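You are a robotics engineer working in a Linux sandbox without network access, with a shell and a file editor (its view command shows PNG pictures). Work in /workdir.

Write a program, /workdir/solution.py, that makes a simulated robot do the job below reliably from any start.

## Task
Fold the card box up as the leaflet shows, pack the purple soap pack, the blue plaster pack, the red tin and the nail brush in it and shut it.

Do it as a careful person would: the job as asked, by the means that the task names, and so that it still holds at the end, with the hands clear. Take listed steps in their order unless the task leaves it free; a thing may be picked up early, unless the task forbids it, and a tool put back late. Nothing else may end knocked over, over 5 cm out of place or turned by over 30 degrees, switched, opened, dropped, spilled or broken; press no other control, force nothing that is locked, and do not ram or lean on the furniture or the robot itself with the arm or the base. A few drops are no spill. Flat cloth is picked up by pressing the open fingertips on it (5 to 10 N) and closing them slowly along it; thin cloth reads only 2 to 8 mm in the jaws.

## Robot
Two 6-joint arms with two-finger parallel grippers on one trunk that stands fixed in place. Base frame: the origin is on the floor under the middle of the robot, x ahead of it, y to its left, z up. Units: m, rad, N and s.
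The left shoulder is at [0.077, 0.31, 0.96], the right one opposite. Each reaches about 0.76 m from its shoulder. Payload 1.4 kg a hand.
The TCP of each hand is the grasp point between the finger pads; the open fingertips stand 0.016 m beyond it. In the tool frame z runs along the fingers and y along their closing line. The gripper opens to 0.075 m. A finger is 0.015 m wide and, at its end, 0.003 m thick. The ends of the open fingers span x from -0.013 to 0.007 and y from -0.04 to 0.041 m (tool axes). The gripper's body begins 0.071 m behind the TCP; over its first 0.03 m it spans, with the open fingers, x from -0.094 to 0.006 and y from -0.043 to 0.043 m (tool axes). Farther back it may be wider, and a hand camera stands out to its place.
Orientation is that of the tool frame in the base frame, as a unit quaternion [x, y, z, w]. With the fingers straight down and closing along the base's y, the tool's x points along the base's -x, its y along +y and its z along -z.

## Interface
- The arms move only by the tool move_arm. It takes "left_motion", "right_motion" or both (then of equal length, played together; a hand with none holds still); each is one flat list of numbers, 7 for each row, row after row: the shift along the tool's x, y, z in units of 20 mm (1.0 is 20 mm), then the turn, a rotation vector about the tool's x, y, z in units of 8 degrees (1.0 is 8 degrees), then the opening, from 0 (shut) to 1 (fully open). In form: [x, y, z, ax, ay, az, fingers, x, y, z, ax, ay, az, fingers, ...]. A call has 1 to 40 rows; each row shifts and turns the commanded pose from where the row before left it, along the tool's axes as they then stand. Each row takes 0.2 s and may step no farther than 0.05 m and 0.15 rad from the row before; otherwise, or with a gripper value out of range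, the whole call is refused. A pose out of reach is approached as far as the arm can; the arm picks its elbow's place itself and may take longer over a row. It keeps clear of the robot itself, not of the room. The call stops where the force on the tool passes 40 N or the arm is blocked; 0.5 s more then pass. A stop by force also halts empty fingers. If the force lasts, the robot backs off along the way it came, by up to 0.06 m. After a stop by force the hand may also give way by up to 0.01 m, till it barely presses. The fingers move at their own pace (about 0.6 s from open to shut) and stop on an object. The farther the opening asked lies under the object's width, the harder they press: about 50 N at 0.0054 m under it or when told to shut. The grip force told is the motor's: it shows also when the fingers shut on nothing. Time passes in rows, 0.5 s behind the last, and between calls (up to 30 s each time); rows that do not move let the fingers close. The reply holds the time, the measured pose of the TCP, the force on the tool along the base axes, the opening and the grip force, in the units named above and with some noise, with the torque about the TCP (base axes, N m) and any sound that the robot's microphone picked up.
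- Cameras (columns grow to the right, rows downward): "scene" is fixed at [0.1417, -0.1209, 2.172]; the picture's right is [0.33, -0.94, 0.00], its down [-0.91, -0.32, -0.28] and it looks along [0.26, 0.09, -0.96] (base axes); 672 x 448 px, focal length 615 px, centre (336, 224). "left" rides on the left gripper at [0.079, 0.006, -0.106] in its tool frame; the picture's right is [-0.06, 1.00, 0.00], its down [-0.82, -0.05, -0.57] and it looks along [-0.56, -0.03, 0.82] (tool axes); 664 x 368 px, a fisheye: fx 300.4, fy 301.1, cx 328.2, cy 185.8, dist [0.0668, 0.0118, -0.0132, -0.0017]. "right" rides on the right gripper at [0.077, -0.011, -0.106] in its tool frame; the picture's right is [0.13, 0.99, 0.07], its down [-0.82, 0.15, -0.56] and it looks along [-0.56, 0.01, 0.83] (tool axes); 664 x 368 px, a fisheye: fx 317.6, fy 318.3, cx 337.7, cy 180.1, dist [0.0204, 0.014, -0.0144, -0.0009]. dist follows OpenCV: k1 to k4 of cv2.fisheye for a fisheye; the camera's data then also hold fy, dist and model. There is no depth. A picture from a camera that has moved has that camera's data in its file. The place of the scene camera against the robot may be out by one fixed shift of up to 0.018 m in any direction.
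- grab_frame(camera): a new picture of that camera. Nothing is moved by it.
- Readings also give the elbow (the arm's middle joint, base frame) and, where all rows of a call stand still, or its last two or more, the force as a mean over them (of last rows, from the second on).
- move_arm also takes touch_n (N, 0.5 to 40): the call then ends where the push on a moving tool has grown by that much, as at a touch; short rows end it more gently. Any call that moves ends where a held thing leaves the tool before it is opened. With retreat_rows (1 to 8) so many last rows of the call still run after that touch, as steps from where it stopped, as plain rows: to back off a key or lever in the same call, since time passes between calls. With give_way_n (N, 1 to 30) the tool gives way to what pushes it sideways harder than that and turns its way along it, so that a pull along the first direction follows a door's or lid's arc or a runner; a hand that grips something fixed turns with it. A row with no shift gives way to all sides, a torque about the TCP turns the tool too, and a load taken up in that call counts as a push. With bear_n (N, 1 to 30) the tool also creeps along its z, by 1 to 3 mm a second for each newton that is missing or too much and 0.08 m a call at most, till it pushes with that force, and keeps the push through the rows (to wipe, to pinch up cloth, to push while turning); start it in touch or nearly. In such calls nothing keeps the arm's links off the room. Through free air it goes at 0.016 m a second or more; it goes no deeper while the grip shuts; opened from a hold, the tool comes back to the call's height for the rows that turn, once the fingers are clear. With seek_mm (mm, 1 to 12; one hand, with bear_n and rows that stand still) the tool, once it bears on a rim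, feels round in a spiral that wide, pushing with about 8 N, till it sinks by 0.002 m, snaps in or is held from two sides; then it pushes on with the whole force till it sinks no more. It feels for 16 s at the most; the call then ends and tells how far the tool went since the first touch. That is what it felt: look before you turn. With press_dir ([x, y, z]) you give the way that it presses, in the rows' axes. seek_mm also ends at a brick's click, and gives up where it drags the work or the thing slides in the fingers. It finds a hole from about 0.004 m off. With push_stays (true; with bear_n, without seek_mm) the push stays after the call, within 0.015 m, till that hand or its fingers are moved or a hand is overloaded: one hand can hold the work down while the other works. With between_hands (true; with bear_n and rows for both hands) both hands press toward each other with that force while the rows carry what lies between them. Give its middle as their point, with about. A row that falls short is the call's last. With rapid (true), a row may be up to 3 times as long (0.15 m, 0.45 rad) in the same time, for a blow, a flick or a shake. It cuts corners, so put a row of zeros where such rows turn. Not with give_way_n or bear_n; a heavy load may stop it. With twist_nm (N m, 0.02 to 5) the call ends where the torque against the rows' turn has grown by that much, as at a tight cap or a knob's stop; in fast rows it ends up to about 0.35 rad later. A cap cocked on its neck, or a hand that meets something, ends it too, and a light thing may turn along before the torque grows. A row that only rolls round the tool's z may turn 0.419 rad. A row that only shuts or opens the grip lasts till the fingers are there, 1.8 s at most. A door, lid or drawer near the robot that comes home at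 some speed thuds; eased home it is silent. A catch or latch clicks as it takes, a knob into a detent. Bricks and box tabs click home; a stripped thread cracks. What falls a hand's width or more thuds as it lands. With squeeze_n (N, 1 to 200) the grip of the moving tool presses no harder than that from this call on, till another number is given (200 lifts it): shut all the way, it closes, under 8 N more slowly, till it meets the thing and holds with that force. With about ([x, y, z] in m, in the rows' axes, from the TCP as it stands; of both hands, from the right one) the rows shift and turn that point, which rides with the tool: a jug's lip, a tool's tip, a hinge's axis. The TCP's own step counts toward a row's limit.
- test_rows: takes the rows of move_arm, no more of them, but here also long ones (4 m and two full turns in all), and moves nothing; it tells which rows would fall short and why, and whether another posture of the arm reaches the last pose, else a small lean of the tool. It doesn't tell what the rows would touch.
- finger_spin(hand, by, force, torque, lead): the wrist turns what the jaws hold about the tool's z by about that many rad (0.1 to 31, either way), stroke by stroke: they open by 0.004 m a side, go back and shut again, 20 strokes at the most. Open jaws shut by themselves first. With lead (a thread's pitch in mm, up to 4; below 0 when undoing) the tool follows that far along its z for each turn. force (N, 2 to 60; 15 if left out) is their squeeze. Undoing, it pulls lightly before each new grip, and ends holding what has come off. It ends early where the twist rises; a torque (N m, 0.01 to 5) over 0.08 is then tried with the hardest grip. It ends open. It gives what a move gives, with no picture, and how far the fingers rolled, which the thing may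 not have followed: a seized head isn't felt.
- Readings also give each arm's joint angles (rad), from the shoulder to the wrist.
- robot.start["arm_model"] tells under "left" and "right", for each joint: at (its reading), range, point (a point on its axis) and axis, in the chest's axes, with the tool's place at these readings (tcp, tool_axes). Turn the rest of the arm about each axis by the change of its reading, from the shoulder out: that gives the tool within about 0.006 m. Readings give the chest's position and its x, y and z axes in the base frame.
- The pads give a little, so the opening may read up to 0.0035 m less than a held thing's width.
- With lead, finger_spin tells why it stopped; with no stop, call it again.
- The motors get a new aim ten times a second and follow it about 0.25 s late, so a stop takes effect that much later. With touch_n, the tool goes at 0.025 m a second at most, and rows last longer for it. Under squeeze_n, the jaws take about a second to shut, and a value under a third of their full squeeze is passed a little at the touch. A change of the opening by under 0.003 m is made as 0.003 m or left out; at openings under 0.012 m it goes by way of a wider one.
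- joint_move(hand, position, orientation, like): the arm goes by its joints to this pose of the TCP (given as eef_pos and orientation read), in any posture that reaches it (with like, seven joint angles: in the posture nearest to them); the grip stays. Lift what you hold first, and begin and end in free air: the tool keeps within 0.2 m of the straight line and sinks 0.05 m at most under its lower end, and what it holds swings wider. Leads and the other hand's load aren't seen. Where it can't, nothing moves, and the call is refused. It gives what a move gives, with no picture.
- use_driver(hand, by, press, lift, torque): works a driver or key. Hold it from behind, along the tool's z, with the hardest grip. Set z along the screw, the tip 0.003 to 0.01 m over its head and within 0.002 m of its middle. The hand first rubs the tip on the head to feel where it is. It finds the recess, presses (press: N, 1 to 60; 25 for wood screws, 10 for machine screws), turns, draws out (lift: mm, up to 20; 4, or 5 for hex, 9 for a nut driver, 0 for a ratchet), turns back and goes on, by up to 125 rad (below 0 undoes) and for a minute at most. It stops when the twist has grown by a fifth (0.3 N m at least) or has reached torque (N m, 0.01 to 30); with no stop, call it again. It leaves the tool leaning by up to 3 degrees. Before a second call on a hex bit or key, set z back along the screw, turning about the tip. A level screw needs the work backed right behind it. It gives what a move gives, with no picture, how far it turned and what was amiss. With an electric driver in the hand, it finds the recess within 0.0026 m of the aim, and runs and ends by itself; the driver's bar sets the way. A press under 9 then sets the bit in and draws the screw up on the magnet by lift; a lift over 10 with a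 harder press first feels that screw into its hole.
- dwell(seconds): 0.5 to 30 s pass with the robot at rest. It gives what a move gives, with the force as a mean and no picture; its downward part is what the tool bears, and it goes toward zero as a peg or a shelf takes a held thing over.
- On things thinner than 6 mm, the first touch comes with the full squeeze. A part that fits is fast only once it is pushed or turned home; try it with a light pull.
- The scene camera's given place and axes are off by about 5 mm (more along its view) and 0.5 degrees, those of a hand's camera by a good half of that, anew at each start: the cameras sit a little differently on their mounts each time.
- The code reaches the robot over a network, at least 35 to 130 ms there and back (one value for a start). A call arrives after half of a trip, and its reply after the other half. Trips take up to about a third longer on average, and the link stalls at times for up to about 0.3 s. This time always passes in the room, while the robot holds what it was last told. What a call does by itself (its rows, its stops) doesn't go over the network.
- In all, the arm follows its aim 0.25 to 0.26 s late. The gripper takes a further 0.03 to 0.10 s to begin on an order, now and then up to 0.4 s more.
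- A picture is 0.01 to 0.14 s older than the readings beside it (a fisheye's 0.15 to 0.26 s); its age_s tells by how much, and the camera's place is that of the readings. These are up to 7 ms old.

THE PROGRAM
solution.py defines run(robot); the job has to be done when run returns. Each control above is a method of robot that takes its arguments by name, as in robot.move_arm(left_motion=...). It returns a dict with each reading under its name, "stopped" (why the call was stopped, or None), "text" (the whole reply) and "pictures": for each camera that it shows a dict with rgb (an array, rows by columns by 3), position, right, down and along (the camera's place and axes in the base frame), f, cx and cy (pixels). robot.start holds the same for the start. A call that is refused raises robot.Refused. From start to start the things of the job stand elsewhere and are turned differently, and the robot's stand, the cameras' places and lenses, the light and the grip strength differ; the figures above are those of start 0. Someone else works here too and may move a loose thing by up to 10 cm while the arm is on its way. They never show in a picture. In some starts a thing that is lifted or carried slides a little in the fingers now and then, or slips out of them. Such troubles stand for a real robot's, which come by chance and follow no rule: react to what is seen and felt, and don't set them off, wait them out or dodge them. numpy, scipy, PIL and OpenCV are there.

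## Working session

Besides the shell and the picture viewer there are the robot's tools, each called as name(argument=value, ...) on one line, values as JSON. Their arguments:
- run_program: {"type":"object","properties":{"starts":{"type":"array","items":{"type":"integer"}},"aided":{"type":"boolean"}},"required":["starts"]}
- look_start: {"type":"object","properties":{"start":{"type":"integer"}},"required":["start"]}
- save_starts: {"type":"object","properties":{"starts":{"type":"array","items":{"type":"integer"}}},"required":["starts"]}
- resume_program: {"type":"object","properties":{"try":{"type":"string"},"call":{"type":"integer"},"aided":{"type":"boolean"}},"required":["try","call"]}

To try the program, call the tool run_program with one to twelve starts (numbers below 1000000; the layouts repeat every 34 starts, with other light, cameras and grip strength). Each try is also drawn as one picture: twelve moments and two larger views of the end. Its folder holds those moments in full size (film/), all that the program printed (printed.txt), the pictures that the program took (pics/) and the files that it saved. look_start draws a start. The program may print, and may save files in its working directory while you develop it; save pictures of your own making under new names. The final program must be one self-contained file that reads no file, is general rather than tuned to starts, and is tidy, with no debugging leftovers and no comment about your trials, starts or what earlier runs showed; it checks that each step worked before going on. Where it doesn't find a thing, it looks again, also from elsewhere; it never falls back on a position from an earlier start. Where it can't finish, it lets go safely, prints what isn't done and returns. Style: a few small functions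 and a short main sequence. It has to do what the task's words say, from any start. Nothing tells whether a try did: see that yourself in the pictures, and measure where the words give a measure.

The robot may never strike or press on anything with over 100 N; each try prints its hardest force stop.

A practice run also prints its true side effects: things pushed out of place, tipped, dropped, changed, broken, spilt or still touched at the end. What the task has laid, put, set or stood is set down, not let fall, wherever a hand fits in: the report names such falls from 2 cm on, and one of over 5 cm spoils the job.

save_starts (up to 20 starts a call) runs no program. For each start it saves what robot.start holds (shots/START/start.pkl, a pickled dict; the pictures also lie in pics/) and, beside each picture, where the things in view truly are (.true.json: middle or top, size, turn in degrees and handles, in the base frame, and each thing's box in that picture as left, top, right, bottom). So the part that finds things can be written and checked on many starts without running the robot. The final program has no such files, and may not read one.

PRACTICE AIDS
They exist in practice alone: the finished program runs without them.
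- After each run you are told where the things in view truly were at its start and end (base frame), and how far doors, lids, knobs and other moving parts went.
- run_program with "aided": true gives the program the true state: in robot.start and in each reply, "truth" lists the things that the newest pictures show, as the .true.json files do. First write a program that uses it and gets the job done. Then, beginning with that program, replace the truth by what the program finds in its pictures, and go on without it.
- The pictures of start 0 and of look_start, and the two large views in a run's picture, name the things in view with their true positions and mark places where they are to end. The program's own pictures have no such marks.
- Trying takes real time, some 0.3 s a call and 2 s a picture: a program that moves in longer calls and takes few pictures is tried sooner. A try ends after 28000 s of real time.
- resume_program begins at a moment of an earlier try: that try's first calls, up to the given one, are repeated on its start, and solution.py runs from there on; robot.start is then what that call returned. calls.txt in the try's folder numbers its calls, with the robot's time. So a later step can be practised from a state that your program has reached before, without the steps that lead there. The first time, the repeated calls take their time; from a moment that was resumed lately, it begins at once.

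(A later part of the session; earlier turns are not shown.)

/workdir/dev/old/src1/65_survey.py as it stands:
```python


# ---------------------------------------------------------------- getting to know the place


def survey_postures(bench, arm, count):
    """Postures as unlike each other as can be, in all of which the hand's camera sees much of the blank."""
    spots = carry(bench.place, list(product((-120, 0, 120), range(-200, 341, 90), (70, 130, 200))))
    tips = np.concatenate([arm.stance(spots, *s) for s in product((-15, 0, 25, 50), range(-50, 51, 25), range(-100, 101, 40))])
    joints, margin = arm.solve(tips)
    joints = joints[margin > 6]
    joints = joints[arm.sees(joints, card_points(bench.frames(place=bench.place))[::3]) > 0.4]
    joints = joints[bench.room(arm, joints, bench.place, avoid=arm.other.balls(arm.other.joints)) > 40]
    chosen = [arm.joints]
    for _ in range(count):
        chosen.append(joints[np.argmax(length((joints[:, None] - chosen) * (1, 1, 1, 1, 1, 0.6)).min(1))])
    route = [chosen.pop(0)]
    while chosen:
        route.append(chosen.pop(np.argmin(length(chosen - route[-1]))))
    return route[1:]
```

```bash
cd /workdir/dev; cat src/60_bench.py src/65_survey.py
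```

```text
# ---------------------------------------------------------------- the two arms at the table

TUCKED = np.array([0.0, 0, 5, -12, 0, 0])  # hand drawn in and up
PARKED = np.array([38.0, 0, 0, 0, -20, -80])  # from there, out of the way with the camera on the table's middle
PLATE = (180, np.inf, 895)  # front and top of what the arms stand on
CLEAR, AMPLE = 5.0, 14.0  # mm of room (or thirds of a degree to a joint's end) that do, and that are plenty


class Bench:
    """The arms, and what is known of the blank and the table."""

    def __init__(self, robot):
        self.robot, self.arms = robot, [Arm(robot, side) for side in SIDE]
        self.arms[0].other, self.arms[1].other = self.arms[::-1]
        self.place, self.angles = shift(420, -60, 740), dict.fromkeys([*PARENT, "tilt"], 0.0)
        self.table, self.scene, self.items, self.views = None, None, [Item(name) for name in KINDS], []

    def snap(self, arm):
        """A view from this arm's hand, or with None from the scene camera."""
        camera = arm.side if arm else "scene"
        view = View(self.robot.grab_frame(camera=camera)["pictures"][camera])
        if arm:
            view.joints, view.mount = arm.joints, inverse(link_frames(arm.side, arm.motors)[-1]) @ view.pose
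            view.pose = arm.camera(view)
        elif self.scene is not None:
            view.pose = self.scene
        return view

    def look(self, arm, *changed):
        """Find the blank's place, as this hand has it, and its angles; those of the changed creases may be far from what is expected."""
        self.robot.dwell(seconds=0.5)
        self.views = [self.snap(owner) for owner in (arm, arm.other, None)]
        self.place, self.angles = track(self.views, self.place, self.angles, changed)

    def frames(self, state=None, place=np.eye(4)):
        return panel_frames(place, self.angles | (state or {}))

    def lid_arm(self):
        return max(self.arms, key=lambda arm: SIDE[arm.side] * self.place[1, 1])

    def room(self, arm, joints, place, state=None, fingers=True, avoid=None):
        """The least room round the arm in these postures: to the table, the robot, the card and the balls to avoid."""
        count = len(RADIUS) - 3 * (not fingers)
        balls, radius = arm.balls(joints)[..., :count, :], RADIUS[:count]
        raised = {k: f for k, f in self.frames(state).items() if carry(f, OUTLINE[k])[:, 2].max() > 6}
        gap = card_distance(carry(inverse(place), balls), raised)
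        gap = np.minimum(gap, balls[..., 2] - place[2, 3] + 30 * (np.arange(count) >= len(RADIUS) - 3))
        gap = np.minimum(gap, self.table.distance(balls))
        gap = np.minimum(gap, length(np.maximum(balls - PLATE, 0)))
        gap = np.minimum(gap, length((balls - shoulder(arm.side))[..., :2]) - 70 + np.maximum(balls[..., 2] - 1060, 0))
        if avoid is not None:
            apart = length(balls[..., None, None, :] - avoid.reshape(-1, len(RADIUS), 3)) - RADIUS
            gap = np.minimum(gap, apart.min((-1, -2)) - 15)
        return (gap - radius).min(-1)

    def rate(self, arm, ways, states, place, **checks):
        """The room that each way (poses in the blank's frame, one for each state of the card) leaves this arm."""
        joints, margin = arm.solve(place @ ways)
        score = np.minimum(3 * margin.min(-1), AMPLE)
        for k, state in enumerate(states):
            ok = score > 0
            if ok.any():
                score[ok] = np.minimum(score[ok], self.room(arm, joints[ok, k], place, state, **checks))
        return score

    def scores(self, ways, states, place, arms=None, **checks):
        return np.array([self.rate(arm, ways, states, place, **checks) for arm in arms or self.arms])

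    def choose(self, options, way, states, cost, arms=None, may_slide=True, **checks):
        """The best arm and option for a stroke; the blank is first slid elsewhere if none suits."""
        options, arms = list(options), arms or self.arms
        ways, costs = np.array([way(*option) for option in options]), np.array([cost(*option) for option in options])

        def scores(place):
            return self.scores(ways, states, place, arms, **checks)

        for _ in range(3 * may_slide):
            if scores(self.place).max() >= CLEAR:
                break
            slide(self, self.nearest_place(lambda place: scores(place).max()))
        score = scores(self.place)
        if score.max() < 0:
            raise Trouble("no hand gets there")
        a, k = np.unravel_index(np.argmax(score - costs - 10 * np.maximum(CLEAR - score, 0)), score.shape)
        return arms[a], options[k]

    def nearest_place(self, score):
        moves = np.array(list(product(range(-140, 81, 20), range(-240, 241, 30), range(-64, 65, 8))))
        best = CLEAR, None
        for dx, dy, yaw in moves[np.argsort(length(moves * (1, 1, 4)))]:
            place = shift(dx, dy) @ self.place @ turn(Z, yaw)
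            if self.table.takes(self.frames(), self.place, place):
                best = max(best, (score(place), place), key=lambda pair: pair[0])
                if best[0] > 2 * CLEAR:
                    break
        if best[1] is None:
            raise Trouble("no place on the table suits")
        return best[1]

    def travel(self, arm, tip, jaw):
        """Go through free air, drawing the hand in as far as that takes."""
        start, end = arm.goal, arm.solve(tip)[0]
        best = None
        for tuck in (0, 0.2, 0.4, 0.7, 1):
            corners = [start, *(j + tuck * (TUCKED - j) * (0, 1, 1, 1, 1, 0) for j in (start, end)), end]
            path = np.concatenate([np.linspace(a, b, int(abs(b - a).max() / 5) + 2)[1:] for a, b in zip(corners, corners[1:])])
            room = self.room(arm, path, self.place, avoid=arm.other.balls(arm.other.joints))
            if best is None or room.min() > best[0] + 2:
                best = room.min(), path
            if room.min() >= min(25, room[0] - 1, room[-1] - 1):
                break
        arm.move(*(step(pose, jaw) for pose in arm.tip(best[1])), pace=45)

    def park(self, *arms):
        for arm in arms or self.arms:
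            rest = TUCKED + PARKED * SIDE[arm.side]
            if abs(arm.goal - rest).max() > 8:
                self.travel(arm, arm.tip(rest), arm.jaw)
            if arm.adrift:
                arm.regain()

    def press(self, arm, tip, jaw, force):
        self.travel(arm, shift(z=90) @ tip, jaw)
        arm.move(step(shift(z=12) @ tip, jaw))
        arm.move(step(tip, jaw), step(tip, jaw, force), pace=6)

    def lift(self, arm, height=70):
        tip = arm.pose
        arm.move(step(tip, arm.jaw), step(shift(z=height) @ tip, arm.jaw), pace=14)

    def hold(self, worker, way, spots, states, force, idle=True):
        """The other hand pins the blank at the first of these spots that leaves the worker its way."""
        arm, local = worker.other, inverse(self.place)

        def poses(k, *stance):
            tip = arm.stance(carry(self.place, (*spots[k], HALF)[:3]), *stance)
            return [local @ tip] * len(states) + [local @ shift(z=90) @ tip]

        options = product(range(len(spots)), (5, 20, 35), (-25, 0, 25), (-70, -35, 0, 35, 70))
        _, option = self.choose(options, poses, states, lambda k, lean, sway, roll: k + np.hypot(lean, sway) / 20 + abs(roll) / 100,
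                                [arm], False, avoid=worker.balls(worker.solve(self.place @ np.array(way))[0]))
        if idle:
            self.park(worker)
        self.press(arm, self.place @ poses(*option)[0], 2, force)

    def let_go(self, worker):
        self.park(worker)
        self.lift(worker.other)
        self.park(worker.other)


# ---------------------------------------------------------------- getting to know the place

SURE = 60  # edge points of the flat blank that have to agree in a view


def find_flat(bench):
    """Find the flat blank and the table round it, from both hands drawn up and the scene camera."""
    for lean in (0, 15, 30):
        for arm in bench.arms:
            arm.move(*(step(tip, JAW) for tip in arm.tip(np.linspace(arm.goal, TUCKED - lean * np.eye(6)[3], 16))), pace=45)
        for arm in bench.arms:
            arm.regain()
        bench.robot.dwell(seconds=0.5)
        views = [bench.snap(owner) for owner in (None, *bench.arms)]
        fits = [align(view, seek_card([view], bench.place, {}, (180, 280, 180), 20)) for view in views]
        best = np.argmax([fit[0] for fit in fits])
        if fits[best][0] > 1.5 * SURE:
            break
    else:
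        raise Trouble("the blank isn't in sight")
    fits = [align(view, seek_card([view], level(views[best].pose @ inverse(fits[best][1])), {}, (60, 60, 12), 20)) for view in views]
    good = [(view, pose) for view, (count, pose, _) in zip(views, fits) if count > SURE]
    bench.place = level(np.mean([view.pose @ inverse(pose) for view, pose in good], axis=0))
    for view, pose in good:
        view.pose = bench.place @ pose
    bench.scene, bench.table = views[0].pose, Table([view for view, _ in good], bench.place[2, 3] - HALF)


def level(frame):
    return shift(*frame[:3, 3]) @ turn(Z, atan(frame[1, 0], frame[0, 0]))


def survey_postures(bench, arm, count):
    """Postures as unlike each other as can be, in all of which the hand's camera sees much of the blank."""
    spots = carry(bench.place, list(product((-120, 0, 120), range(-200, 341, 90), (80, 140, 200))))
    tips = np.concatenate([arm.stance(spots, *s) for s in product((-15, 0, 20, 45), (-45, -20, 0, 20, 45), range(-100, 101, 40))])
    joints, margin = arm.solve(tips)
    joints = joints[margin > 6]
    joints = joints[arm.sees(joints, card_points(bench.frames(place=bench.place))[::3]) > 0.55]
    joints = joints[bench.room(arm, joints, bench.place, avoid=arm.other.balls(arm.other.joints)) > 40]
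    chosen = [arm.joints]
    for _ in range(count):
        chosen.append(joints[np.argmax(length((joints[:, None] - chosen) * (1, 1, 1, 1, 1, 0.6)).min(1))])
    route = [chosen.pop(0)]
    while chosen:
        route.append(chosen.pop(np.argmin(length(chosen - route[-1]))))
    return route


def calibrate(bench, arm):
    """Learn the arm's errors from how the flat blank looks in many postures."""
    shots, errors, spread = [], np.zeros(18), np.repeat((3, 3, 20, 1, 4, 0.3), 3)

    def misses(errors):
        arm.correct(errors * spread)
        gaps = [(weight, inverse(bench.place @ pose) @ arm.camera(view)) for view, pose, weight in shots]
        return np.concatenate([weight @ np.r_[gap[:3, 3], turn_of(gap)] for weight, gap in gaps] + [errors])

    for joints in survey_postures(bench, arm, 12):
        bench.travel(arm, arm.tip(joints), JAW)
        bench.robot.dwell(seconds=0.5)
        view = bench.snap(arm)
        starts = bench.place, seek_card([view], bench.place, {}, (60, 60, 12), 20)
        count, pose, doubt = max((align(view, start) for start in starts), key=lambda fit: fit[0])
        if count > SURE:
            shots.append((view, pose, np.linalg.cholesky(inverse(doubt + np.diag(np.repeat((0.5, 0.1), 3) ** 2))).T))
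            errors = least_squares(misses, errors, loss="soft_l1", max_nfev=12).x
            arm.correct(errors * spread)
    bench.park(arm)
    return len(shots) > 8 and np.percentile(abs(misses(errors)), 90) < 4


def survey(bench):
    """Find the blank and calibrate both arms on it; start again if it is moved meanwhile."""
    for _ in range(3):
        find_flat(bench)
        bench.park()
        if all(calibrate(bench, arm) for arm in bench.arms):
            views = [bench.snap(arm) for arm in bench.arms]
            if all(agreement([view], bench.place, {}) > SURE for view in views):
                return
    raise Trouble("the hands' cameras don't agree on the blank")


def find_items(bench, items):
    """Look for these items from above, from more places if that doesn't show them all."""
    points = ground((500, 0, bench.table.edge[2, 3] + TALL / 2), (350, 750), 4)
    free = card_distance(points, bench.frames(place=bench.place)) > 10
    free &= (bench.table.distance(points) > 10) & (carry(inverse(bench.table.edge), points)[..., 0] > 0)
    views = [bench.snap(None)]
    for bearings, lean in (((-25, 15), 0), ((-10, 25), 25), ((-45, 0), 15)):
        for arm in bench.arms:
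            for bearing in bearings:
                bench.travel(arm, arm.tip(TUCKED + (bearing * SIDE[arm.side], 0, 0, -lean, 0, 0)), JAW)
                bench.robot.dwell(seconds=0.5)
                views.append(bench.snap(arm))
            bench.park(arm)
        items = [item for item in items if not (item.seek(views, points, free) and item.measure(views, stacked(bench.place, bench.angles)))]
        if not items:
            return
    raise Trouble(f"the {items[0].name} isn't in sight")
```

```bash
cd /workdir/dev; cat src/70_fold.py
```

```text
# ---------------------------------------------------------------- folding

PIN = 5  # how far from the crease the inner finger pins a panel


def astride(name, along, slant, flip):
    """Poses with the jaws across a crease: inner fingertip at (u, z) from it, that wide open, tilted inward."""
    style = turn(X, slant) @ turn(Z, -90 * flip) @ DOWN
    return lambda u, z, width, tilt: CREASE[name] @ shift(u, along, z) @ turn(-Y, tilt) @ shift(width / 2) @ style


def on_face(radius, angle):
    return radius * cos(angle) - HALF * sin(angle), radius * sin(angle) + HALF * cos(angle)


def meet_edge(bench, arm, name, pose, flip, u, z, width, tilt):
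    """Slide the outer fingertip in along the table, a little past (u, z), where it meets the panel's edge and nudges the blank."""
    out = (bench.place @ CREASE[name])[:3, 0]

    def at(back, up, force):
        return step(bench.place @ pose(u + back, z + up, -width, tilt), width, force, flip * width / 2)

    arm.move(at(14, 14, 0 * Z))
    arm.move(at(14, 0, 0 * Z), at(14, 0, -3.5 * Z), pace=5)
    bench.place = shift(z=(arm.pose - arm.target)[2, 3]) @ bench.place
    arm.move(at(12, 0, -0.7 * Z), at(-6, 0, -0.7 * (Z + out)), pace=5)
    arm.insist(-out)
    gone = (carry(arm.pose, flip * width / 2 * Y) - carry(bench.place @ CREASE[name], u * X)) @ out
    bench.place = shift(*gone * out) @ bench.place


def crack(bench, arm, name, pose, flip, most):
    """Pin a flat panel by its crease with one finger, clamp its edge with the other and rock it, till it stays up a little."""
    span, rest = DEPTH[name] - PIN, bench.angles[name]

    def at(tilt, width, jaw, force):
        lever = -flip * width * (0.5 if tilt > -1 else 0.1)
        return step(bench.place @ pose(*on_face(PIN, tilt + 3), width, tilt), jaw, -force * Z, lever)

    def check():
        if arm.width < span * cos(rest) - 9:
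            raise Trouble("the fingers lost the card's edge")

    meet_edge(bench, arm, name, pose, flip, DEPTH[name], -HALF, span + 2, -8)
    arm.move(at(-3, span, span + 2, 13), pace=2)
    arm.grip(0, 12)
    check()
    arm.move(*(at(tilt, arm.width, 0, 13) for tilt in np.linspace(0, most, 4)), pace=3)
    check()
    rest, arm.jaw = springs_to(most + 3) + 2, arm.width
    arm.move(at(rest + 2, arm.width, arm.width - 3, 8), pace=6)
    arm.move(at(rest, span + 5, span + 5, 7), at(-3, span + 5, span + 5, 7), pace=6, squeeze_n=200)
    bench.angles[name] = rest


def scoop(bench, arm, name, pose, flip):
    """Close the jaws on a panel that is off the table, which stands it up between them. Gives the tips' height on it."""
    depth, angle = DEPTH[name], bench.angles[name]
    radius = max(PIN, depth - 17 / sin(angle + 3))
    width, bite = (depth - radius) * cos(angle + 3) + 3 * sin(angle), (depth - radius) * sin(angle + 3)

    def at(radius, angle, width, jaw, force, up=0):
        return step(bench.place @ shift(z=up) @ pose(*on_face(radius, angle), width, -3), jaw, -force * Z, -flip * width / 3)

    arm.move(at(radius, angle, width + 10, width + 10, 5), at(radius, angle, width, max(width - 3, 14), 7), pace=5)
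    for widths in np.array_split(np.linspace(width - 3, 3, 9)[1:], 3):
        arm.move(*(at(depth - np.hypot(bite, w + 2), atan(bite, w + 2) - 3, w, w * (w > 12), 6) for w in widths), pace=3)
    return depth - bite


def take_wall(bench, names, to=None):
    """Grip one of these walls, flat or leaning outward: so that it can be tilted far in, or be led to that place."""

    def way(name, along, slant, flip, tilt):
        pose = astride(name, along * OUTLINE[name][:, 1].min(), slant, flip)
        last = pose(*on_face(34, 90 + tilt), 3, tilt) if to is None else inverse(bench.place) @ to @ pose(0, 60, 3, 0)
        return [pose(6, HALF, 50, -3), pose(6, 60, 50, 0), pose(3, 6, 42, tilt * (bench.angles[name] < 10)), last, pose(22, 14, 46, -9)]

    options = product(names, (-0.2, 0, 0.2) if names[0] in WINGS else (-0.5, 0, 0.5), (0,), (1, -1), (30, 38, 46, 54))
    arm, option = bench.choose(options, way, [dict.fromkeys(names, 0)] * 3, lambda *o: abs(o[1]) + abs(o[2]) / 30 - o[4] / 2,
                               may_slide=to is None, fingers=False)
    name, along, slant, flip, tilt = option
    pose = astride(name, along * OUTLINE[name][:, 1].min(), slant, flip)
    bench.park(arm.other)
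    bench.travel(arm, bench.place @ pose(0, 70, 50, 0), 50)
    bench.look(arm)
    if bench.angles[name] < 10:
        crack(bench, arm, name, pose, flip, tilt)
    radius = scoop(bench, arm, name, pose, flip)
    return arm, name, inverse(CREASE[name] @ turn(-Y, 90)) @ pose(-HALF, radius, 3, 0), tilt


SLANTS = (-30, -15, 0, 15, 30)


def lead(bench, arm, name, grip, states, force=-4 * Z):
    """Lead a gripped panel through these states, with this force on it."""
    for state in states:
        arm.move(step(bench.frames(state, bench.place)[name] @ grip, 0, bench.place[:3, :3] @ force), pace=5)
    bench.angles |= states[-1]


def release(arm, back=40, jaw=30):
    arm.move(step(arm.target, jaw), step(arm.target @ shift(z=-back), jaw), pace=8)


def fold_wall(bench, name):
    arm, _, grip, tilt = take_wall(bench, [name])
    lead(bench, arm, name, grip, [{name: 90 + tilt * share} for share in (0, 0.3, 0.7, 1, 0.7, 0.3, 0)])
    release(arm)
    bench.look(arm)


def flatten(bench, name, most=168, dwell=0):
    """Plough a standing wall over and press it down, so that it springs back to upright."""
    depth, rest, crease = DEPTH[name], bench.angles[name], CREASE[name]
    course = np.linspace(rest, most, 9)

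    def stroke(along, heading, slope, slant):
        """Poses and forces in the crease's frame; the side of the fingers that meets the wall overhangs by slope."""
        flank = atan(max(0.95 * cos(heading), 0) + 0.2 * abs(sin(heading)), 1)
        style = turn(Y, flank - slope) @ turn(X, slant) @ turn(Z, 180 + heading) @ DOWN
        for angle in course:
            tip = depth * ray(angle) - 17 * ray(max(angle, 90 + slope)) + 5 * ray(angle - 90) + along * Y
            aslant = max(0, 105 + slope - angle)
            moment = strain(name, angle, rest)
            yield shift(*tip) @ style, ray(angle + 90 + aslant) * moment / ((depth - 17 * (aslant < 10)) * cos(min(aslant, 70)))

    def way(*option):
        tips = [crease @ tip for tip, _ in stroke(*option)][::2]
        return tips + [shift(*12 * crease[:3, 0] + up * Z) @ tips[0] for up in (0, 45)]

    states = [(tipped("back", bench.angles["back"]) if name in WINGS else {}) | {name: angle} for angle in course[::2]]
    options = product((0, 15 * name[1]) if name in WINGS else (-25, 25), range(-120, 121, 20), (25, 40), (-25, 0, 25))
    arm, option = bench.choose(options, way, states, lambda _, heading, slope, slant: abs(heading) / 30 - slope / 15 + abs(slant) / 12,
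                               [bench.lid_arm()] * (name in WINGS), fingers=False)
    middle = carry(crease, (-110, option[0], 0))[:2]
    spots = sorted(product((-50, 0, 50), (-40, 0, 40, 110, 170, 210, 250)), key=lambda spot: length(spot - middle))
    if name in WINGS:
        spots = [spot for spot in spots if spot[1] > 150]
    bench.hold(arm, way(*option), spots[:9], states, 1.5 * (bench.place @ crease)[:3, 0] - 12 * Z)
    bench.travel(arm, bench.place @ way(*option)[-1], 0)
    bench.look(arm)
    at = bench.place @ crease
    path = [step(at @ tip, 0, at[:3, :3] @ force) for tip, force in stroke(*option)]
    arm.move(step(bench.place @ way(*option)[-2], 0))
    arm.move(*path, pace=7)
    if dwell:
        arm.insist(at[:3, :3] @ ray(most + 76))
        bench.robot.dwell(seconds=dwell)
    back = [tip for (tip, _, _), angle in zip(path, course) if angle > 65][::-1]
    arm.move(*(step(tip, 0) for tip in back), step(shift(*10 * at[:3, 0] + 50 * Z) @ back[-1], 0), pace=12)
    bench.let_go(arm)
    bench.look(arm)


BLADE = np.array([(x, y * t, -h) for h, t, xs in ((0, 2, (6, -5)), (20, 5.5, (6, -24))) for x in xs for y in (1, -1)])


def spots_near(point):
    return sorted(product((-50, 0, 50), (-160, -110, -40, 0, 40, 110, 170, 210, 250)), key=lambda spot: length(spot - point[:2]))


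def fold_ear(bench, name, most=140):
    """Sweep an ear round with the shut fingers, while the other hand pins the blank."""
    _, s, end = name
    rest = bench.angles[name]
    course = np.linspace(rest, most, 9)

    def stroke(heading, follow, toward, lean):
        for angle in course:
            ear = bench.frames({name: angle})[name]
            normal = ear[:3, 2]
            style = turn((-sin(toward), cos(toward), 0), lean) @ turn(Z, 90 * end + heading + follow * s * end * (angle - 90)) @ DOWN
            blade = carry(style, BLADE)
            tip = carry(ear, (40, -s * end * 38, -HALF)) - blade.mean(0) - normal * ((blade - blade.mean(0)) @ normal).max()
            yield shift(*tip) @ style, normal * (angle - max(rest, springs_to(angle))) / 45

    def way(*option):
        tips = [tip for tip, _ in stroke(*option)][::2]
        return tips + [shift(*-14 * bench.frames()[name][:3, 2] * (1, 1, 0) + up * Z) @ tips[0] for up in (0, 45)]

    states = [{name: angle} for angle in course[::2]]
    leans = [(0, 0), *product(range(0, 360, 45), (15, 30))]
    options = [(heading, follow, *lean) for heading, follow, lean in product(range(-90, 91, 30), (0, 0.6), leans)]
    arm, option = bench.choose(options, way, states, lambda heading, follow, _, lean: abs(heading) / 15 - 3 * follow + lean / 8, fingers=False)
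    bench.hold(arm, way(*option), spots_near(bench.frames()[name][:3, 3]), states, -12 * Z)
    bench.travel(arm, bench.place @ way(*option)[-1], 0)
    bench.look(arm)
    path = [step(bench.place @ tip, 0, bench.place[:3, :3] @ force) for tip, force in stroke(*option)]
    arm.move(step(bench.place @ way(*option)[-2], 0))
    arm.move(*path, pace=7)
    arm.move(*(step(tip, 0) for tip, _, _ in path[:4:-1]), step(shift(z=50) @ path[4][0], 0), pace=12)
    bench.let_go(arm)
    bench.look(arm)


ROLL = ("front", "rim", "inner")


def ray(angle):
    return np.array([cos(angle), 0, sin(angle)])


def roll_front(bench):
    """One finger raises the front wall and rolls it over the ears, then the jaws pinch the two layers together."""
    crease, rest = CREASE["front"], [bench.angles[name] for name in ROLL]
    stages = [(*rest, -55, 0, 0), (70, rest[1], rest[2], -55, 0.7, 0.5), (84, rest[1], rest[2], -45, 0.8, 1.5), (80, 62, 45, -35, -1, 2.5),
              (78, 68, 57, None, -1, 4), (80, 72, 70, None, -1, 3), (83, 72, 83, None, 0, 0), (86, 72, 96, None, 1, -1), (90, 72, 108, None, 2, -1)]

    def stroke(along, slant, flip):
        pose = astride("front", along, slant, flip)
        for *angles, tilt, inward, down in stages:
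            face = inverse(crease) @ bench.frames(dict(zip(ROLL, angles)))["inner"]
            tip, width = carry(face, (33, 0, -HALF)), 55
            if tilt is None:
                span = 22 * ray(angles[0]) + HALF * X - tip
                width, tilt = length(span), min(atan(span[2], span[0]), angles[0] - 90)
            yield pose(tip[0], tip[2], width, tilt), width, crease[:3, :3] @ (-inward, 0, -down)

    def way(*option):
        tips = [point[0] for point in stroke(*option)]
        return tips + [shift(*crease[:3, :3] @ (out, 0, up)) @ tips[0] for out, up in ((35, 0), (55, 50))]

    arm, option = bench.choose(product((0,), (-40, -20, 0, 20, 40), (1, -1)), way, [dict(zip(ROLL, stage)) for stage in stages],
                               lambda along, slant, flip: abs(slant) / 5, may_slide=False, fingers=False)
    bench.hold(arm, way(*option), [(0, y) for y in (30, 45, 60)], [{}], -2 * bench.place[:3, 1] - 12 * Z)
    bench.travel(arm, bench.place @ way(*option)[-1], 50)
    bench.look(arm)
    arm.move(step(bench.place @ way(*option)[-2], 50))
    inward = bench.place[:3, 1]
    for k, (tip, width, force) in enumerate(stroke(*option)):
        arm.move(step(bench.place @ tip, width * (width > 12), bench.place[:3, :3] @ force, -option[2] * width / 2), pace=5, squeeze_n=30)
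        if arm.width < 1:
            raise Trouble("the fingers slid off the wall")
        if k > 1:
            arm.insist(inward, 3, 2)
            arm.insist(-inward, 3, 2)
    deep = bench.place @ astride("front", *option)(-8, 8, 10, -2)
    arm.move(step(arm.pose, 17, 2 * inward))
    arm.move(step(deep, 17, 2 * inward - 5 * Z), pace=5)
    arm.insist(-Z)
    arm.grip(0, 12)
    arm.move(step(arm.pose, 0, -5 * Z))
    bench.lift(arm.other)
    bench.hold(arm, [inverse(bench.place) @ deep], [(x, -77, 55) for x in (-50, 50, -65, 65, -80, 80)], [dict.fromkeys(PARENT, 0)], -5 * Z, False)
    for force in (8, 11, 14, 17, 20):
        arm.other.move(step(arm.other.target, 2, -force * Z))
    arm.grip(0, 30)
    arm.move(step(arm.target, 0, -5 * Z))
    bench.robot.grab_frame(camera=arm.side)
    release(arm, 75)
    bench.let_go(arm)
    bench.look(arm)


def clasp(radius, along, slant, flip):
    """The hand's pose, in a panel's frame, when it grips that panel by its faces."""
    return shift(radius, along) @ turn(Y, 90) @ turn(X, slant) @ turn(Z, -90 * flip) @ DOWN


def tipped(name, angle):
    """The blank rolled up about this crease, with the crease's panel flat on the table."""
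    return {name: angle, "tipped": CREASE[name] @ turn(Y, angle) @ inverse(CREASE[name])}


def take(bench, names, bite, alongs, course, mosts, arms=None, may_slide=True, ahead=0):
    """Grip one of these panels so that it can be led through the states course(most), for the first of mosts in reach.
    Jaws that come turned ahead of the panel fold it that far as they shut."""
    depth = DEPTH[names[0]]
    entry = shift(depth - bite / 2 / cos(ahead)) @ turn(-Y, ahead) @ shift(bite / 2 - depth)
    away, jaw = shift(z=-bite - 25), 36 + bite * sin(ahead) / cos(ahead)

    def way(name, *style):
        tips = frames[name] @ clasp(depth - bite, *style)
        return [*tips, *(tips[[0, -1]] @ away)]

    options = [option for option in product(names, alongs, range(-80, 81, 10), (1, -1)) if option[2] * option[3] <= 50 - ahead / 3]
    for most in mosts:
        frames = {name: np.array([bench.frames()[name] @ entry] + [bench.frames(state)[name] for state in course(most)]) for name in names}
        if bench.scores(np.array([way(*option) for option in options]), [{}] + course(most), bench.place, arms, fingers=False).max() >= CLEAR:
            break
    arm, option = bench.choose(options, way, [{}] + course(most), lambda *o: abs(o[2]) / 15, arms, may_slide, fingers=False)
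    name, grip = option[0], clasp(depth - bite, *option[1:4])
    bench.park(arm.other)
    bench.travel(arm, bench.frames(place=bench.place)[name] @ entry @ grip @ away, jaw)
    bench.look(arm)
    arm.move(step(bench.frames(place=bench.place)[name] @ entry @ grip, jaw), pace=12)

    def lead(*points):
        """Each point is a state, with a force to press on the table with and the place for that."""
        if arm.jaw:
            arm.grip(0)
        arm.move(*(step(bench.frames(state, bench.place)[name] @ grip, 0, -force * Z, at=carry(bench.place, at))
                   for state, force, at in points), pace=7)

    def drop():
        release(arm, bite + 25)
        bench.park(arm)
        bench.look(arm)

    return arm, most, lead, drop


def tip_over(bench, name, mosts, at):
    """Take the blank by a side and roll it onto a flat panel, which creases that."""

    def course(most):
        return [tipped(name, angle) for angle in np.linspace(0, most, 6)]

    _, most, lead, drop = take(bench, SIDES, 36, (-30, 0, 30), course, mosts)
    lead(*((state, 3, at) for state in course(most)[1:]))
    bench.robot.dwell(seconds=10)
    lead(*((state, 1, 0 * X) for state in course(most)[::-1]))
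    bench.angles[name] = springs_to(most)
    drop()


def slide(bench, place):
    """Take the blank by a side wall and slide it to another place."""
    states = [{"tipped": blend(np.eye(4), inverse(bench.place) @ place, share)} for share in np.linspace(0, 1, 4)]
    _, _, lead, drop = take(bench, SIDES, 30, (-30, 0, 30), lambda _: states, [0], may_slide=False)
    lead(*((state, 1, state["tipped"][:3, 3]) for state in states))
    bench.place = place
    drop()


def curl_rim(bench):
    """Twist the inner wall, which stands out into the air, with the front wall nearly on the table."""
    rest = bench.angles["front"]

    def course(most):
        return [{"front": low, "rim": angle} for low, angle in ((rest, 0), (25, 45), (15, 90), (15, most), (20, springs_to(most)), (rest - 12, springs_to(most)))]

    arm, most, lead, drop = take(bench, ["inner"], 52, (-25, 0, 25), course, (145, 130, 115))
    lead(*((state, 1, CREASE["front"][:3, 3]) for state in course(most)[1:4]))
    bench.robot.dwell(seconds=5)
    lead(*((state, 0, 0 * X) for state in course(most)[4:]))
    bench.angles |= course(most)[-1]
    drop()


def twist(bench, name, alongs, mosts):
    """Crease a panel of the raised lid by turning it in the jaws, while the other hand pins the bottom."""

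    def course(most):
        return [{name: angle} for angle in (*np.linspace(50, most, 4), springs_to(most) + 5)]

    arm, most, lead, drop = take(bench, [name], 22, alongs, course, mosts, [bench.lid_arm()], ahead=50)
    bench.hold(arm, [inverse(bench.place) @ arm.target], [(0, 0), (0, -20), (0, -40)], [{}], -12 * Z, False)
    lead(*((state, 0, 0 * X) for state in course(most)))
    bench.angles |= course(most)[-1]
    drop()
    bench.let_go(arm)
```

```bash
cd /workdir/dev; cat src/75_pack.py src/78_shut.py aid.py e1.py e3.py off.py dry.py b.sh p.sh v.sh mont.py
```

```text
# ---------------------------------------------------------------- packing

SLOTS = {"brush": (-32, 46, 0), "tin": (52, 42, 0), "plasters": (38, -28, 0), "soap": (-42, -20, 90)}  # x, y and turn in the box
GENTLE = 8  # N of squeeze


def set_down(bench, name, goal):
    """Pick an item up and set it down at this place, given in the blank's frame."""
    item = bench.items[name]
    wide, snug = min(item.size[1] + 28, JAW), item.size[1] + 7
    shares, card = np.linspace(0, 1, 9), card_points(bench.frames())
    line = np.linspace((inverse(bench.place) @ item.place)[:2, 3], goal[:2, 3], 9)
    heights = [card[length(card[:, :2] - at) < 55 + length(line[1] - line[0]), 2].max(initial=30) + 15 for at in line]

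    def way(start, end, lean, sway):
        grip = shift(z=7 + 30 * abs(sin(sway))) @ turn(X, sway) @ shift(z=6) @ turn(-Y, lean) @ shift(z=-6) @ DOWN
        tips = [inverse(bench.place) @ bench.items[name].place @ turn(Z, start) @ grip, goal @ turn(Z, end) @ grip]
        return tips + [shift(z=height) @ blend(*tips, share) for share, height in zip(shares, heights)]

    turns = range(0, 360, 60 if name == "tin" else 180)
    arm, option = bench.choose(product(turns, turns, range(-30, 51, 10), (-8, 0, 8)), way, [{}] * 11,
                               lambda start, end, lean, sway: abs(lean) / 10 + abs(sway) / 3, may_slide=False, fingers=False)
    bench.park(arm.other)
    bench.travel(arm, bench.place @ way(*option)[2], wide)
    bench.look(arm)
    pick, drop, *flight = bench.place @ np.array(way(*option))
    arm.move(step(flight[0], wide), step(pick, wide), pace=15)
    arm.settle()
    arm.grip(0, GENTLE)
    if abs(arm.width - item.size[1]) > 10:
        raise Trouble(f"the {name} is not in the hand")
    arm.move(*(step(tip, 0) for tip in flight), pace=18)
    arm.settle()
    arm.move(step(drop, 0, -Z), pace=8)
    arm.grip(snug)
    arm.move(step(flight[-1], snug), pace=14)


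# ---------------------------------------------------------------- shutting


def swing_lid(bench, first=True):
    """One hand braces the front wall. The other, wide open, pushes the back wall up with one finger and tips the lid over with the other."""
    arm, frames = bench.lid_arm(), bench.frames()
    lid = np.linspace(frames["lid"][:3, 3], frames["flap"][:3, 3])
    low = lid[-1, 2] < 125
    start = lid[-1, 1] - 30 if low else lid[lid[:, 2] < 125, 1].max() + 30
    states = [{"back": 90, "lid": angle} for angle in (30, 45, 58)]

    def plough(lean, slant, flip):
        course = [(84, 35, lean, 73), (84, 35, 54, 73), (84, 35, 42, 73), (start + 25, 35, lean, 73)]
        course += [(start + back * low, z, lean, 73 * (not low)) for back, z in ((0, 35), (55, 35), (55, 100))]
        return [(shift(0, y, z) @ turn(Z, 90) @ turn(Y, tilt) @ turn(X, slant) @ shift(-jaw / 2) @ turn(Z, -90 * flip) @ DOWN, jaw)
                for y, z, tilt, jaw in course]

    def brace(lean, slant, heading):
        tip = shift(0, -86, 25) @ turn(Z, -90) @ turn(Y, lean) @ turn(X, slant) @ turn(Z, heading) @ DOWN
        return [tip] * len(states) + [shift(0, -20, up) @ tip for up in (0, 50)]

    _, option = bench.choose(product((62, 70), range(-40, 41, 20), (1, -1)), lambda *o: [tip for tip, _ in plough(*o)], states,
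                             lambda lean, slant, flip: abs(slant) / 10 - lean / 3, [arm], fingers=False)
    stroke = plough(*option)
    _, option = bench.choose(product((35, 50), (-20, 0, 20), range(-180, 180, 30)), brace, states, lambda lean, slant, heading: abs(slant) / 10,
                             [arm.other], False, fingers=False)
    *_, stop, before, over = brace(*option)
    if first:
        _, _, lead, _ = take(bench, ["front"], 34, (0,), lambda _: states[:1], [0], [arm.other], False)
        lead(({}, 5, 0 * X))
    bench.travel(arm, bench.place @ stroke[-1][0], stroke[-1][1])
    bench.look(arm)
    back = bench.place[:3, 1]
    pushes = [step(bench.place @ tip, jaw, -3.5 * back) for tip, jaw in stroke[:3]]
    approach = [step(bench.place @ tip, jaw) for tip, jaw in stroke[:2:-1]]
    arm.move(*approach, pace=12)
    if first:
        arm.move(pushes[0], pace=8)
        bench.robot.dwell(seconds=20)
        arm.move(approach[-1], pace=12)
        release(arm.other, 60)
    bench.travel(arm.other, bench.place @ over, 0)
    arm.other.move(step(bench.place @ before, 0), step(bench.place @ stop, 0), pace=10)
    for push in pushes:
        together({arm: [push], arm.other: [step(bench.place @ stop, 0, 3 * back)]}, pace=6)
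    bench.angles |= states[-1]
    together({arm: [step(arm.target, 73, -2 * Z)], arm.other: [step(bench.place @ stop, 0)]}, pace=6)
    arm.other.move(step(bench.place @ before, 0), step(bench.place @ over, 0), pace=10)


def tuck_flap(bench):
    """The free hand rests one fingertip on the lid, presses the flap in with the other and leads it down behind the front wall."""
    backstop, jaw, lean = bench.lid_arm(), 60, 28
    points = [(56, 35, 30), (62, 35, 0), (66, 6, 0), (72, 6, 0), (78, 6, 0), (80, 25, 0), (90, 35, 0), (90, 35, 50)]
    states = [{"lid": lid} for lid, _, _ in points]

    def way(pitch, flip):
        hand = turn(-Y, 90 + lean) @ shift(z=jaw / 2 - HALF) @ clasp((jaw * sin(lean) - 2) / cos(lean), 0, 180 + pitch, flip)
        return [bench.frames({"back": 90, "lid": lid, "flap": 0})["flap"] @ shift(out, 0, -up) @ hand for lid, out, up in points]

    arm, option = bench.choose(product(range(-30, 31, 15), (1, -1)), way, states, lambda pitch, flip: abs(pitch) / 10,
                               [backstop.other], False, fingers=False)
    bench.travel(arm, bench.place @ way(*option)[0], jaw)
    bench.look(arm)
    back = bench.place[:3, 1]
    for tip, (lid, out, up) in zip(way(*option), points[:-1]):
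        squeeze = 4 * (out < 10) * back
        together({arm: [step(bench.place @ tip, jaw, squeeze - (up == 0) * (lid - 58) / 8 * Z)], backstop: [step(backstop.target, 73, -squeeze)]}, pace=6)
        if lid == 66:
            arm.insist(back, 3, 3)
        bench.robot.grab_frame(camera=arm.side)
    arm.move(step(arm.target, jaw, -10 * Z))
    bench.robot.dwell(seconds=30)
    release(backstop, 60, 73)
    bench.let_go(backstop)

# ======== dev layer
import pickle,sys
class Tap:
    def __init__(s,robot): s._r=robot;s.start=robot.start;s.Refused=robot.Refused;s.log=[dict(name='start',kw={},r=s._strip(robot.start))];s.truth={};s._t(robot.start)
    def _strip(s,r): return {k:({c:{a:b for a,b in p.items() if a!='rgb'} for c,p in v.items()} if k=='pictures' else v) for k,v in r.items()}
    def _t(s,r):
        s.fresh=r.get('truth',[])
        for t in r.get('truth',[]): s.truth[t['name'].replace('card box ','')]=t
    def __getattr__(s,n):
        def f(**kw):
            r=getattr(s._r,n)(**kw);s.log.append(dict(name=n,kw=kw,r=s._strip(r)));s._t(r)
            if n!='grab_frame':
              for l in r['text'].split('\n'):
                if l and not l.startswith(('left_','right_','chest','time_s','stops so far','left joints allow','right joints allow')): print('   >>',l[:200])
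            return r
        return f
np.set_printoptions(suppress=True,precision=1,linewidth=220)
TN={'front':'front wall','rim':'wall top','inner':'inner wall','back':'back wall','lid':'lid','flap':'lid flap'}
for s,n in((1,'right'),(-1,'left')): TN.update({('side',s):n+' side',('wing',s):n+' lid wing',('ear',s,1):n+' back ear',('ear',s,-1):n+' front ear'})
AB={k:''.join(w[0] for w in v.split()) for k,v in TN.items()}
def I(v): return ','.join(str(int(round(x))) for x in v)
def true_angles(): return {k:TAP.truth.get(v,{'now':globals().get('DRY',{}).get(k,0)})['now'] for k,v in TN.items()}
def box_true():
    t=TAP.truth['card box'];now={x['name'].replace('card box ',''):x for x in TAP.fresh}
    P={'left side':(-96.6,0),'right side':(96.6,0),'front wall':(0,-81.6),'back wall':(0,81.6)}
    a=np.array([(0,0)]+[P[k] for k in P if k in now]);c=1000*np.array([t['centre']]+[now[k]['pivot'] for k in P if k in now])
    x=least_squares(lambda x:np.r_[(carry(shift(x[0],x[1])@turn(Z,x[2]),np.c_[a,0*a[:,0]])-c)[:,:2].ravel(),x[2]-t['yaw']],[*c[0,:2],t['yaw']]).x
    return shift(x[0],x[1],BOXZ)@turn(Z,x[2])
BOXZ=742.5;LAST={};QUIET=('travel','lift','press','find_flat')
def state(full=False):
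    t=TAP.truth['card box'];now=dict(box=f"{I(1000*np.array(t['centre'][:2]))}/{t['yaw']:.0f}"+(f"t{t['tilt']}" if t['tilt'] else ''),**{AB[k]:int(round(v)) for k,v in true_angles().items()})
    out=' '.join(f'{k}={v}' for k,v in now.items() if (v if full else LAST.get(k,0)!=v));LAST.update(now);return f'#{len(TAP.log)-1+CALL0} '+out
_together=together
def together(p,**k):
    _together(p,**k);who=sys._getframe(1).f_code.co_name
    if who=='move': who=sys._getframe(2).f_code.co_name
    if who in QUIET: return
    B=inverse(BENCH.place);o=f"{who} {state()}"
    for a in p:
        T=B@a.pose;o+=f" |{a.side[0]} {I(T[:3,3])} e{I((T-B@a.target)[:3,3])} F{I(B[:3,:3]@a.push())} w{a.width:.1f}"
    print(o)
_choose=Bench.choose
def choose(b,*a,**k):
    r=_choose(b,*a,**k);print('CHOSE',sys._getframe(1).f_code.co_name,r[0].side,r[1]);return r
Bench.choose=choose
CALL0=0;PAD=3000
IN={'soap pack':'purple soap pack','plaster pack':'blue plaster pack','tin':'red tin','nail brush':'nail brush'}
def YAW(p): return atan(p[1,0],p[0,0])
def run(robot):
    global TAP
    TAP=Tap(robot)
    try: main(TAP)
    except Exception:
        import traceback;print('\n'.join(l[:110] for l in traceback.format_exc().split('\n') if 'File' in l or 'Error' in l or 'Refused' in l or 'Trouble:' in l)[-600:])
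    finally:
        if TAP.truth: print('END',state(True))
        pickle.dump(TAP.log,open('log.pkl','wb'));print(' '*PAD)
TRY=('067',573)
DRY=dict.fromkeys(SIDES+EARS+['front','rim','inner'],89)|{'back':87,'lid':82,'flap':92,WINGS[0]:101,WINGS[1]:97}
def main(robot):
    b=aided(robot,TRY[1]);w=b.lid_arm();a=w.other
    b.hold(w,[inverse(b.place)@w.target],[(0,-45,53)],[dict.fromkeys(PARENT,0)],-3*Z)
    for f in (5,8,12): a.move(step(a.target,2,-f*Z))
    robot.dwell(seconds=30)
    b.lift(a);robot.dwell(seconds=1);robot.grab_frame(camera=a.side);print('==',state(True))
    robot.dwell(seconds=30);robot.dwell(seconds=30);robot.grab_frame(camera=a.side);print('==',state(True))
    b.park()
PAD=0
def main(robot):
    global BENCH
    BENCH=b=Bench(robot);survey(b);G=box_true()@inverse(b.place);print('gauge',I((b.place-box_true())[:3,3]),round(YAW(G),1))
    for a in b.arms: print(a.zero,carry(a.base,shoulder(a.side))-shoulder(a.side),turn_of(a.base),a.mount[:3,3])
    find_items(b,b.items)
    for it in b.items: t=TAP.truth[IN[it.name]];print(it.name,I((G@it.place)[:2,3]-1000*np.array(t['centre'][:2])),round((YAW(G@it.place)-t['yaw']+90)%180-90),I(it.size-1000*np.array(t['size'][:2])),end='; ')
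    P=b.place
    for a in b.arms:
        p=min([p for p in carry(P,[(x,y,HALF) for x in(-40,40) for y in(-40,40,170,240)]) if carry(inverse(b.table.edge),p)[0]>40],key=lambda p:abs(length((p-shoulder(a.side))[:2])-400))
        T=a.stance(p,5,0,30);b.travel(a,shift(z=70)@T,40);b.look(a);print('look',(inverse(P)@b.place)[:3,3],end=' ');b.press(a,T,0,-6*Z);print('touch',(inverse(b.place)@a.pose)[2,3].round(1));b.lift(a);b.park(a)
"""offline helpers: loads src + pictures"""
import glob,json,pickle,sys,time,os
for f in sorted(glob.glob('/workdir/dev/src/[1-7]*.py')): exec(compile(open(f).read(),f,'exec'))
np.set_printoptions(suppress=True,precision=1,linewidth=220)
def pic(f):
    d=json.load(open(f[:-4]+'.json'));d=d.get('camera',d) if isinstance(d.get('camera'),dict) else d
    d={k:np.array(v) if isinstance(v,list) else v for k,v in d.items()};d['rgb']=cv2.imread(f)[...,::-1].copy();return d
def shot(n):
    s=pickle.load(open(f'/workdir/shots/{n}/start.pkl','rb'))
    return s,{t['name']:t for f in glob.glob(f'/workdir/shots/{n}/pics/*.true.json') for t in json.load(open(f))['things']}
def yaw(p): return atan(p[1,0],p[0,0])
def wrap(a): return (a+180)%360-180
def draw(view,pose,frames,reach=3,k=2):
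    im=cv2.resize(view.lens['rgb'][...,::-1],None,fx=k,fy=k,interpolation=cv2.INTER_CUBIC);d=view.match(pose,frames,reach)[1].dev
    for m,n,o,t,i in zip(d['middle'],d['normal'],d['offset'],d['trust'],d['inner']):
        P=lambda u:tuple(int(v) for v in np.clip((u+.5)*k,-9999,9999))
        if t>0: cv2.line(im,P(m),P(m+n*o),(255,255,255),1)
        cv2.circle(im,P(m),1,((255,0,0) if i else (0,0,255)) if t>0 else ((255,255,0) if i else (0,0,0)),-1)
    return im
def sheet(ims,cols=2,scale=1):
    h=max(i.shape[0] for i in ims);w=max(i.shape[1] for i in ims);M=np.zeros((h*-(-len(ims)//cols),w*cols,3),np.uint8)
    for k,i in enumerate(ims): M[k//cols*h:k//cols*h+i.shape[0],k%cols*w:k%cols*w+i.shape[1]]=i
    cv2.imwrite('/workdir/v/m.png',cv2.resize(M,None,fx=scale,fy=scale,interpolation=cv2.INTER_AREA))
def replay(d):
    """the calls of a run, with their pictures"""
    L=pickle.load(open(d+'/log.pkl','rb'));F=sorted(glob.glob(d+'/pics/*.png'),key=lambda f:int(os.path.basename(f).split('_')[0]))
    S=[f for f in F if '/000_' in f];F=[f for f in F if f not in S]
    for f in S: L[0]['r']['pictures'][f[:-4].split('_')[-1]]['rgb']=cv2.imread(f)[...,::-1].copy()
    for l,f in zip([l for l in L if l['name']=='grab_frame'],F): l['r']['pictures'][l['kw']['camera']]['rgb']=cv2.imread(f)[...,::-1].copy();l['file']=f
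    return L
def bench_of(n):
    from types import SimpleNamespace as NS
    s,T=shot(n);b=Bench(NS(start=s));t=T['card box'];b.place=shift(*1000*np.array(t['centre']))@turn(Z,t['yaw'])
    b.table=Table.__new__(Table);b.table.leaflet,b.table.edge=pickle.load(open(f'/workdir/shots/{n}/table.pkl','rb'))
    b.items={k:NS(place=shift(*1000*np.array(t['centre'][:2]),1000*t['foot_top_z'][0])@turn(Z,t['yaw']),size=1000*np.array(t['size'])) for k,n in dict(soap='purple soap pack',plasters='blue plaster pack',tin='red tin',brush='nail brush').items() for t in [T.get(n)] if t}
    return b
"""ideal kinematic dry run of solution.py; prints only problems"""
import re,sys,pickle,json,glob,io,contextlib,os,time
exec(open('/workdir/solution.py').read())
n=sys.argv[1]
class Mock:
    Refused=ValueError
    def __init__(s):
        s.start=pickle.load(open(f'/workdir/shots/{n}/start.pkl','rb'))
        s.start['truth']=[t for f in glob.glob(f'/workdir/shots/{n}/pics/*.true.json') for t in json.load(open(f))['things']]
        if 'TRY' in globals():
            d=glob.glob(f'/workdir/runs/{TRY[0]}_*')[0];L=pickle.load(open(d+'/log.pkl','rb'))
            last=int(re.findall(r'END #(\d+)',open(d+'/printed.txt').read())[0]);L=L[:len(L)-(last-TRY[1])]
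            s.start=s.start|{k:v for k,v in L[-1]['r'].items() if k!='pictures'}|{'truth':list({t['name']:t for l in L for t in l['r'].get('truth',[])}.values())}
        s.T={h:tip_of(s.start,h)@inverse(TIP) for h in SIDE};s.r=dict(s.start);s.r['text']='';s.sq=200
    def move_arm(s,**kw):
        s.r=dict(s.r);s.sq=kw.get('squeeze_n',s.sq)
        for h in SIDE:
            for row in np.reshape(kw.get(h+'_motion',[]),(-1,7)):
                s.T[h]=s.T[h]@nudge(row[:3]*20,row[3:6]*8);s.r[h+'_width']=row[6]*.075 if s.sq>100 or row[6] else s.open-.026 if s.sq==8 else .042
                if row[6]: s.open=row[6]*.075
            j=solve_joints(h,s.T[h]@TIP);g=SIDE[h]
            s.r[h+'_joint angles']=np.radians([-g*j[0],j[1],0,j[2]+90,j[3]+90,g*j[4]+90,g*j[5]]);s.r[h+'_eef_pos']=s.T[h][:3,3]/1e3;s.r[h+'_orientation']=Rotation.from_matrix(s.T[h][:3,:3]).as_quat()
        return s.r
    def dwell(s,**k): return s.r
    def test_rows(s,**k): return s.r
    def joint_move(s,hand,position,orientation,**k):
        s.T[hand]=nudge(np.array(position)*1e3,Rotation.from_quat(orientation).as_rotvec(degrees=True));return s.move_arm()
    def grab_frame(s,camera): return s.start
_look=look
def look(b,arm=None):
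    if b.place is None: _look(b);b.angles|=globals().get('DRY',{})
_slide=slide
def slide(b,p): _slide(b,p);b.place=p;print('SLID',I(p[:3,3]),round(atan(p[1,0],p[0,0])))
os.chdir('/tmp');o=io.StringIO();t0=time.time()
with contextlib.redirect_stdout(o): run(Mock())
t=o.getvalue()
if len(sys.argv)>2: print('\n'.join(l for l in t.split('\n') if l[:2] in('CH','SL','XX')))
print("DRY FAIL",t.strip()[-450:]) if "Error" in t or 'Trouble' in t else print("dry ok",round(time.time()-t0))
#!/bin/bash
cd /workdir/dev; cat src/[1-7]*.py aid.py $1.py > ../solution.py; python3 dry.py 16 $2
#!/bin/bash
d=$(ls -dt /workdir/runs/*/ | head -1); echo $d; tr -s ' ' < $d/printed.txt | sed 's/\[ /[/g'
#!/bin/bash
cd /workdir; dev/p.sh | cut -c1-260 | tail -${1:-70}; d=$(ls -dt runs/*/|head -1); python3 dev/mont.py 2 1 $(ls $d/pics/*.png 2>/dev/null| tail -${2:-1}) $(ls $d/film/*.png | tail -1)
import sys,glob
from PIL import Image,ImageDraw
def mont(files,out,cols=2,scale=1.0,gamma=1.0):
    ims=[Image.open(f).convert('RGB') for f in files]
    w=int(max(i.width for i in ims)*scale);h=int(max(i.height for i in ims)*scale)
    M=Image.new('RGB',(w*cols,h*((len(ims)+cols-1)//cols)))
    for k,(i,f) in enumerate(zip(ims,files)):
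        i=i.resize((int(i.width*scale),int(i.height*scale)),Image.LANCZOS).point(lambda v:int(255*(v/255)**gamma))
        ImageDraw.Draw(i).text((3,3),f.split('/')[-1],fill=(255,255,0))
        M.paste(i,((k%cols)*w,(k//cols)*h))
    M.save(out)
if __name__=='__main__':
    mont(sys.argv[3:],'/workdir/v/m.png',int(sys.argv[1]),float(sys.argv[2]),0.8)
```

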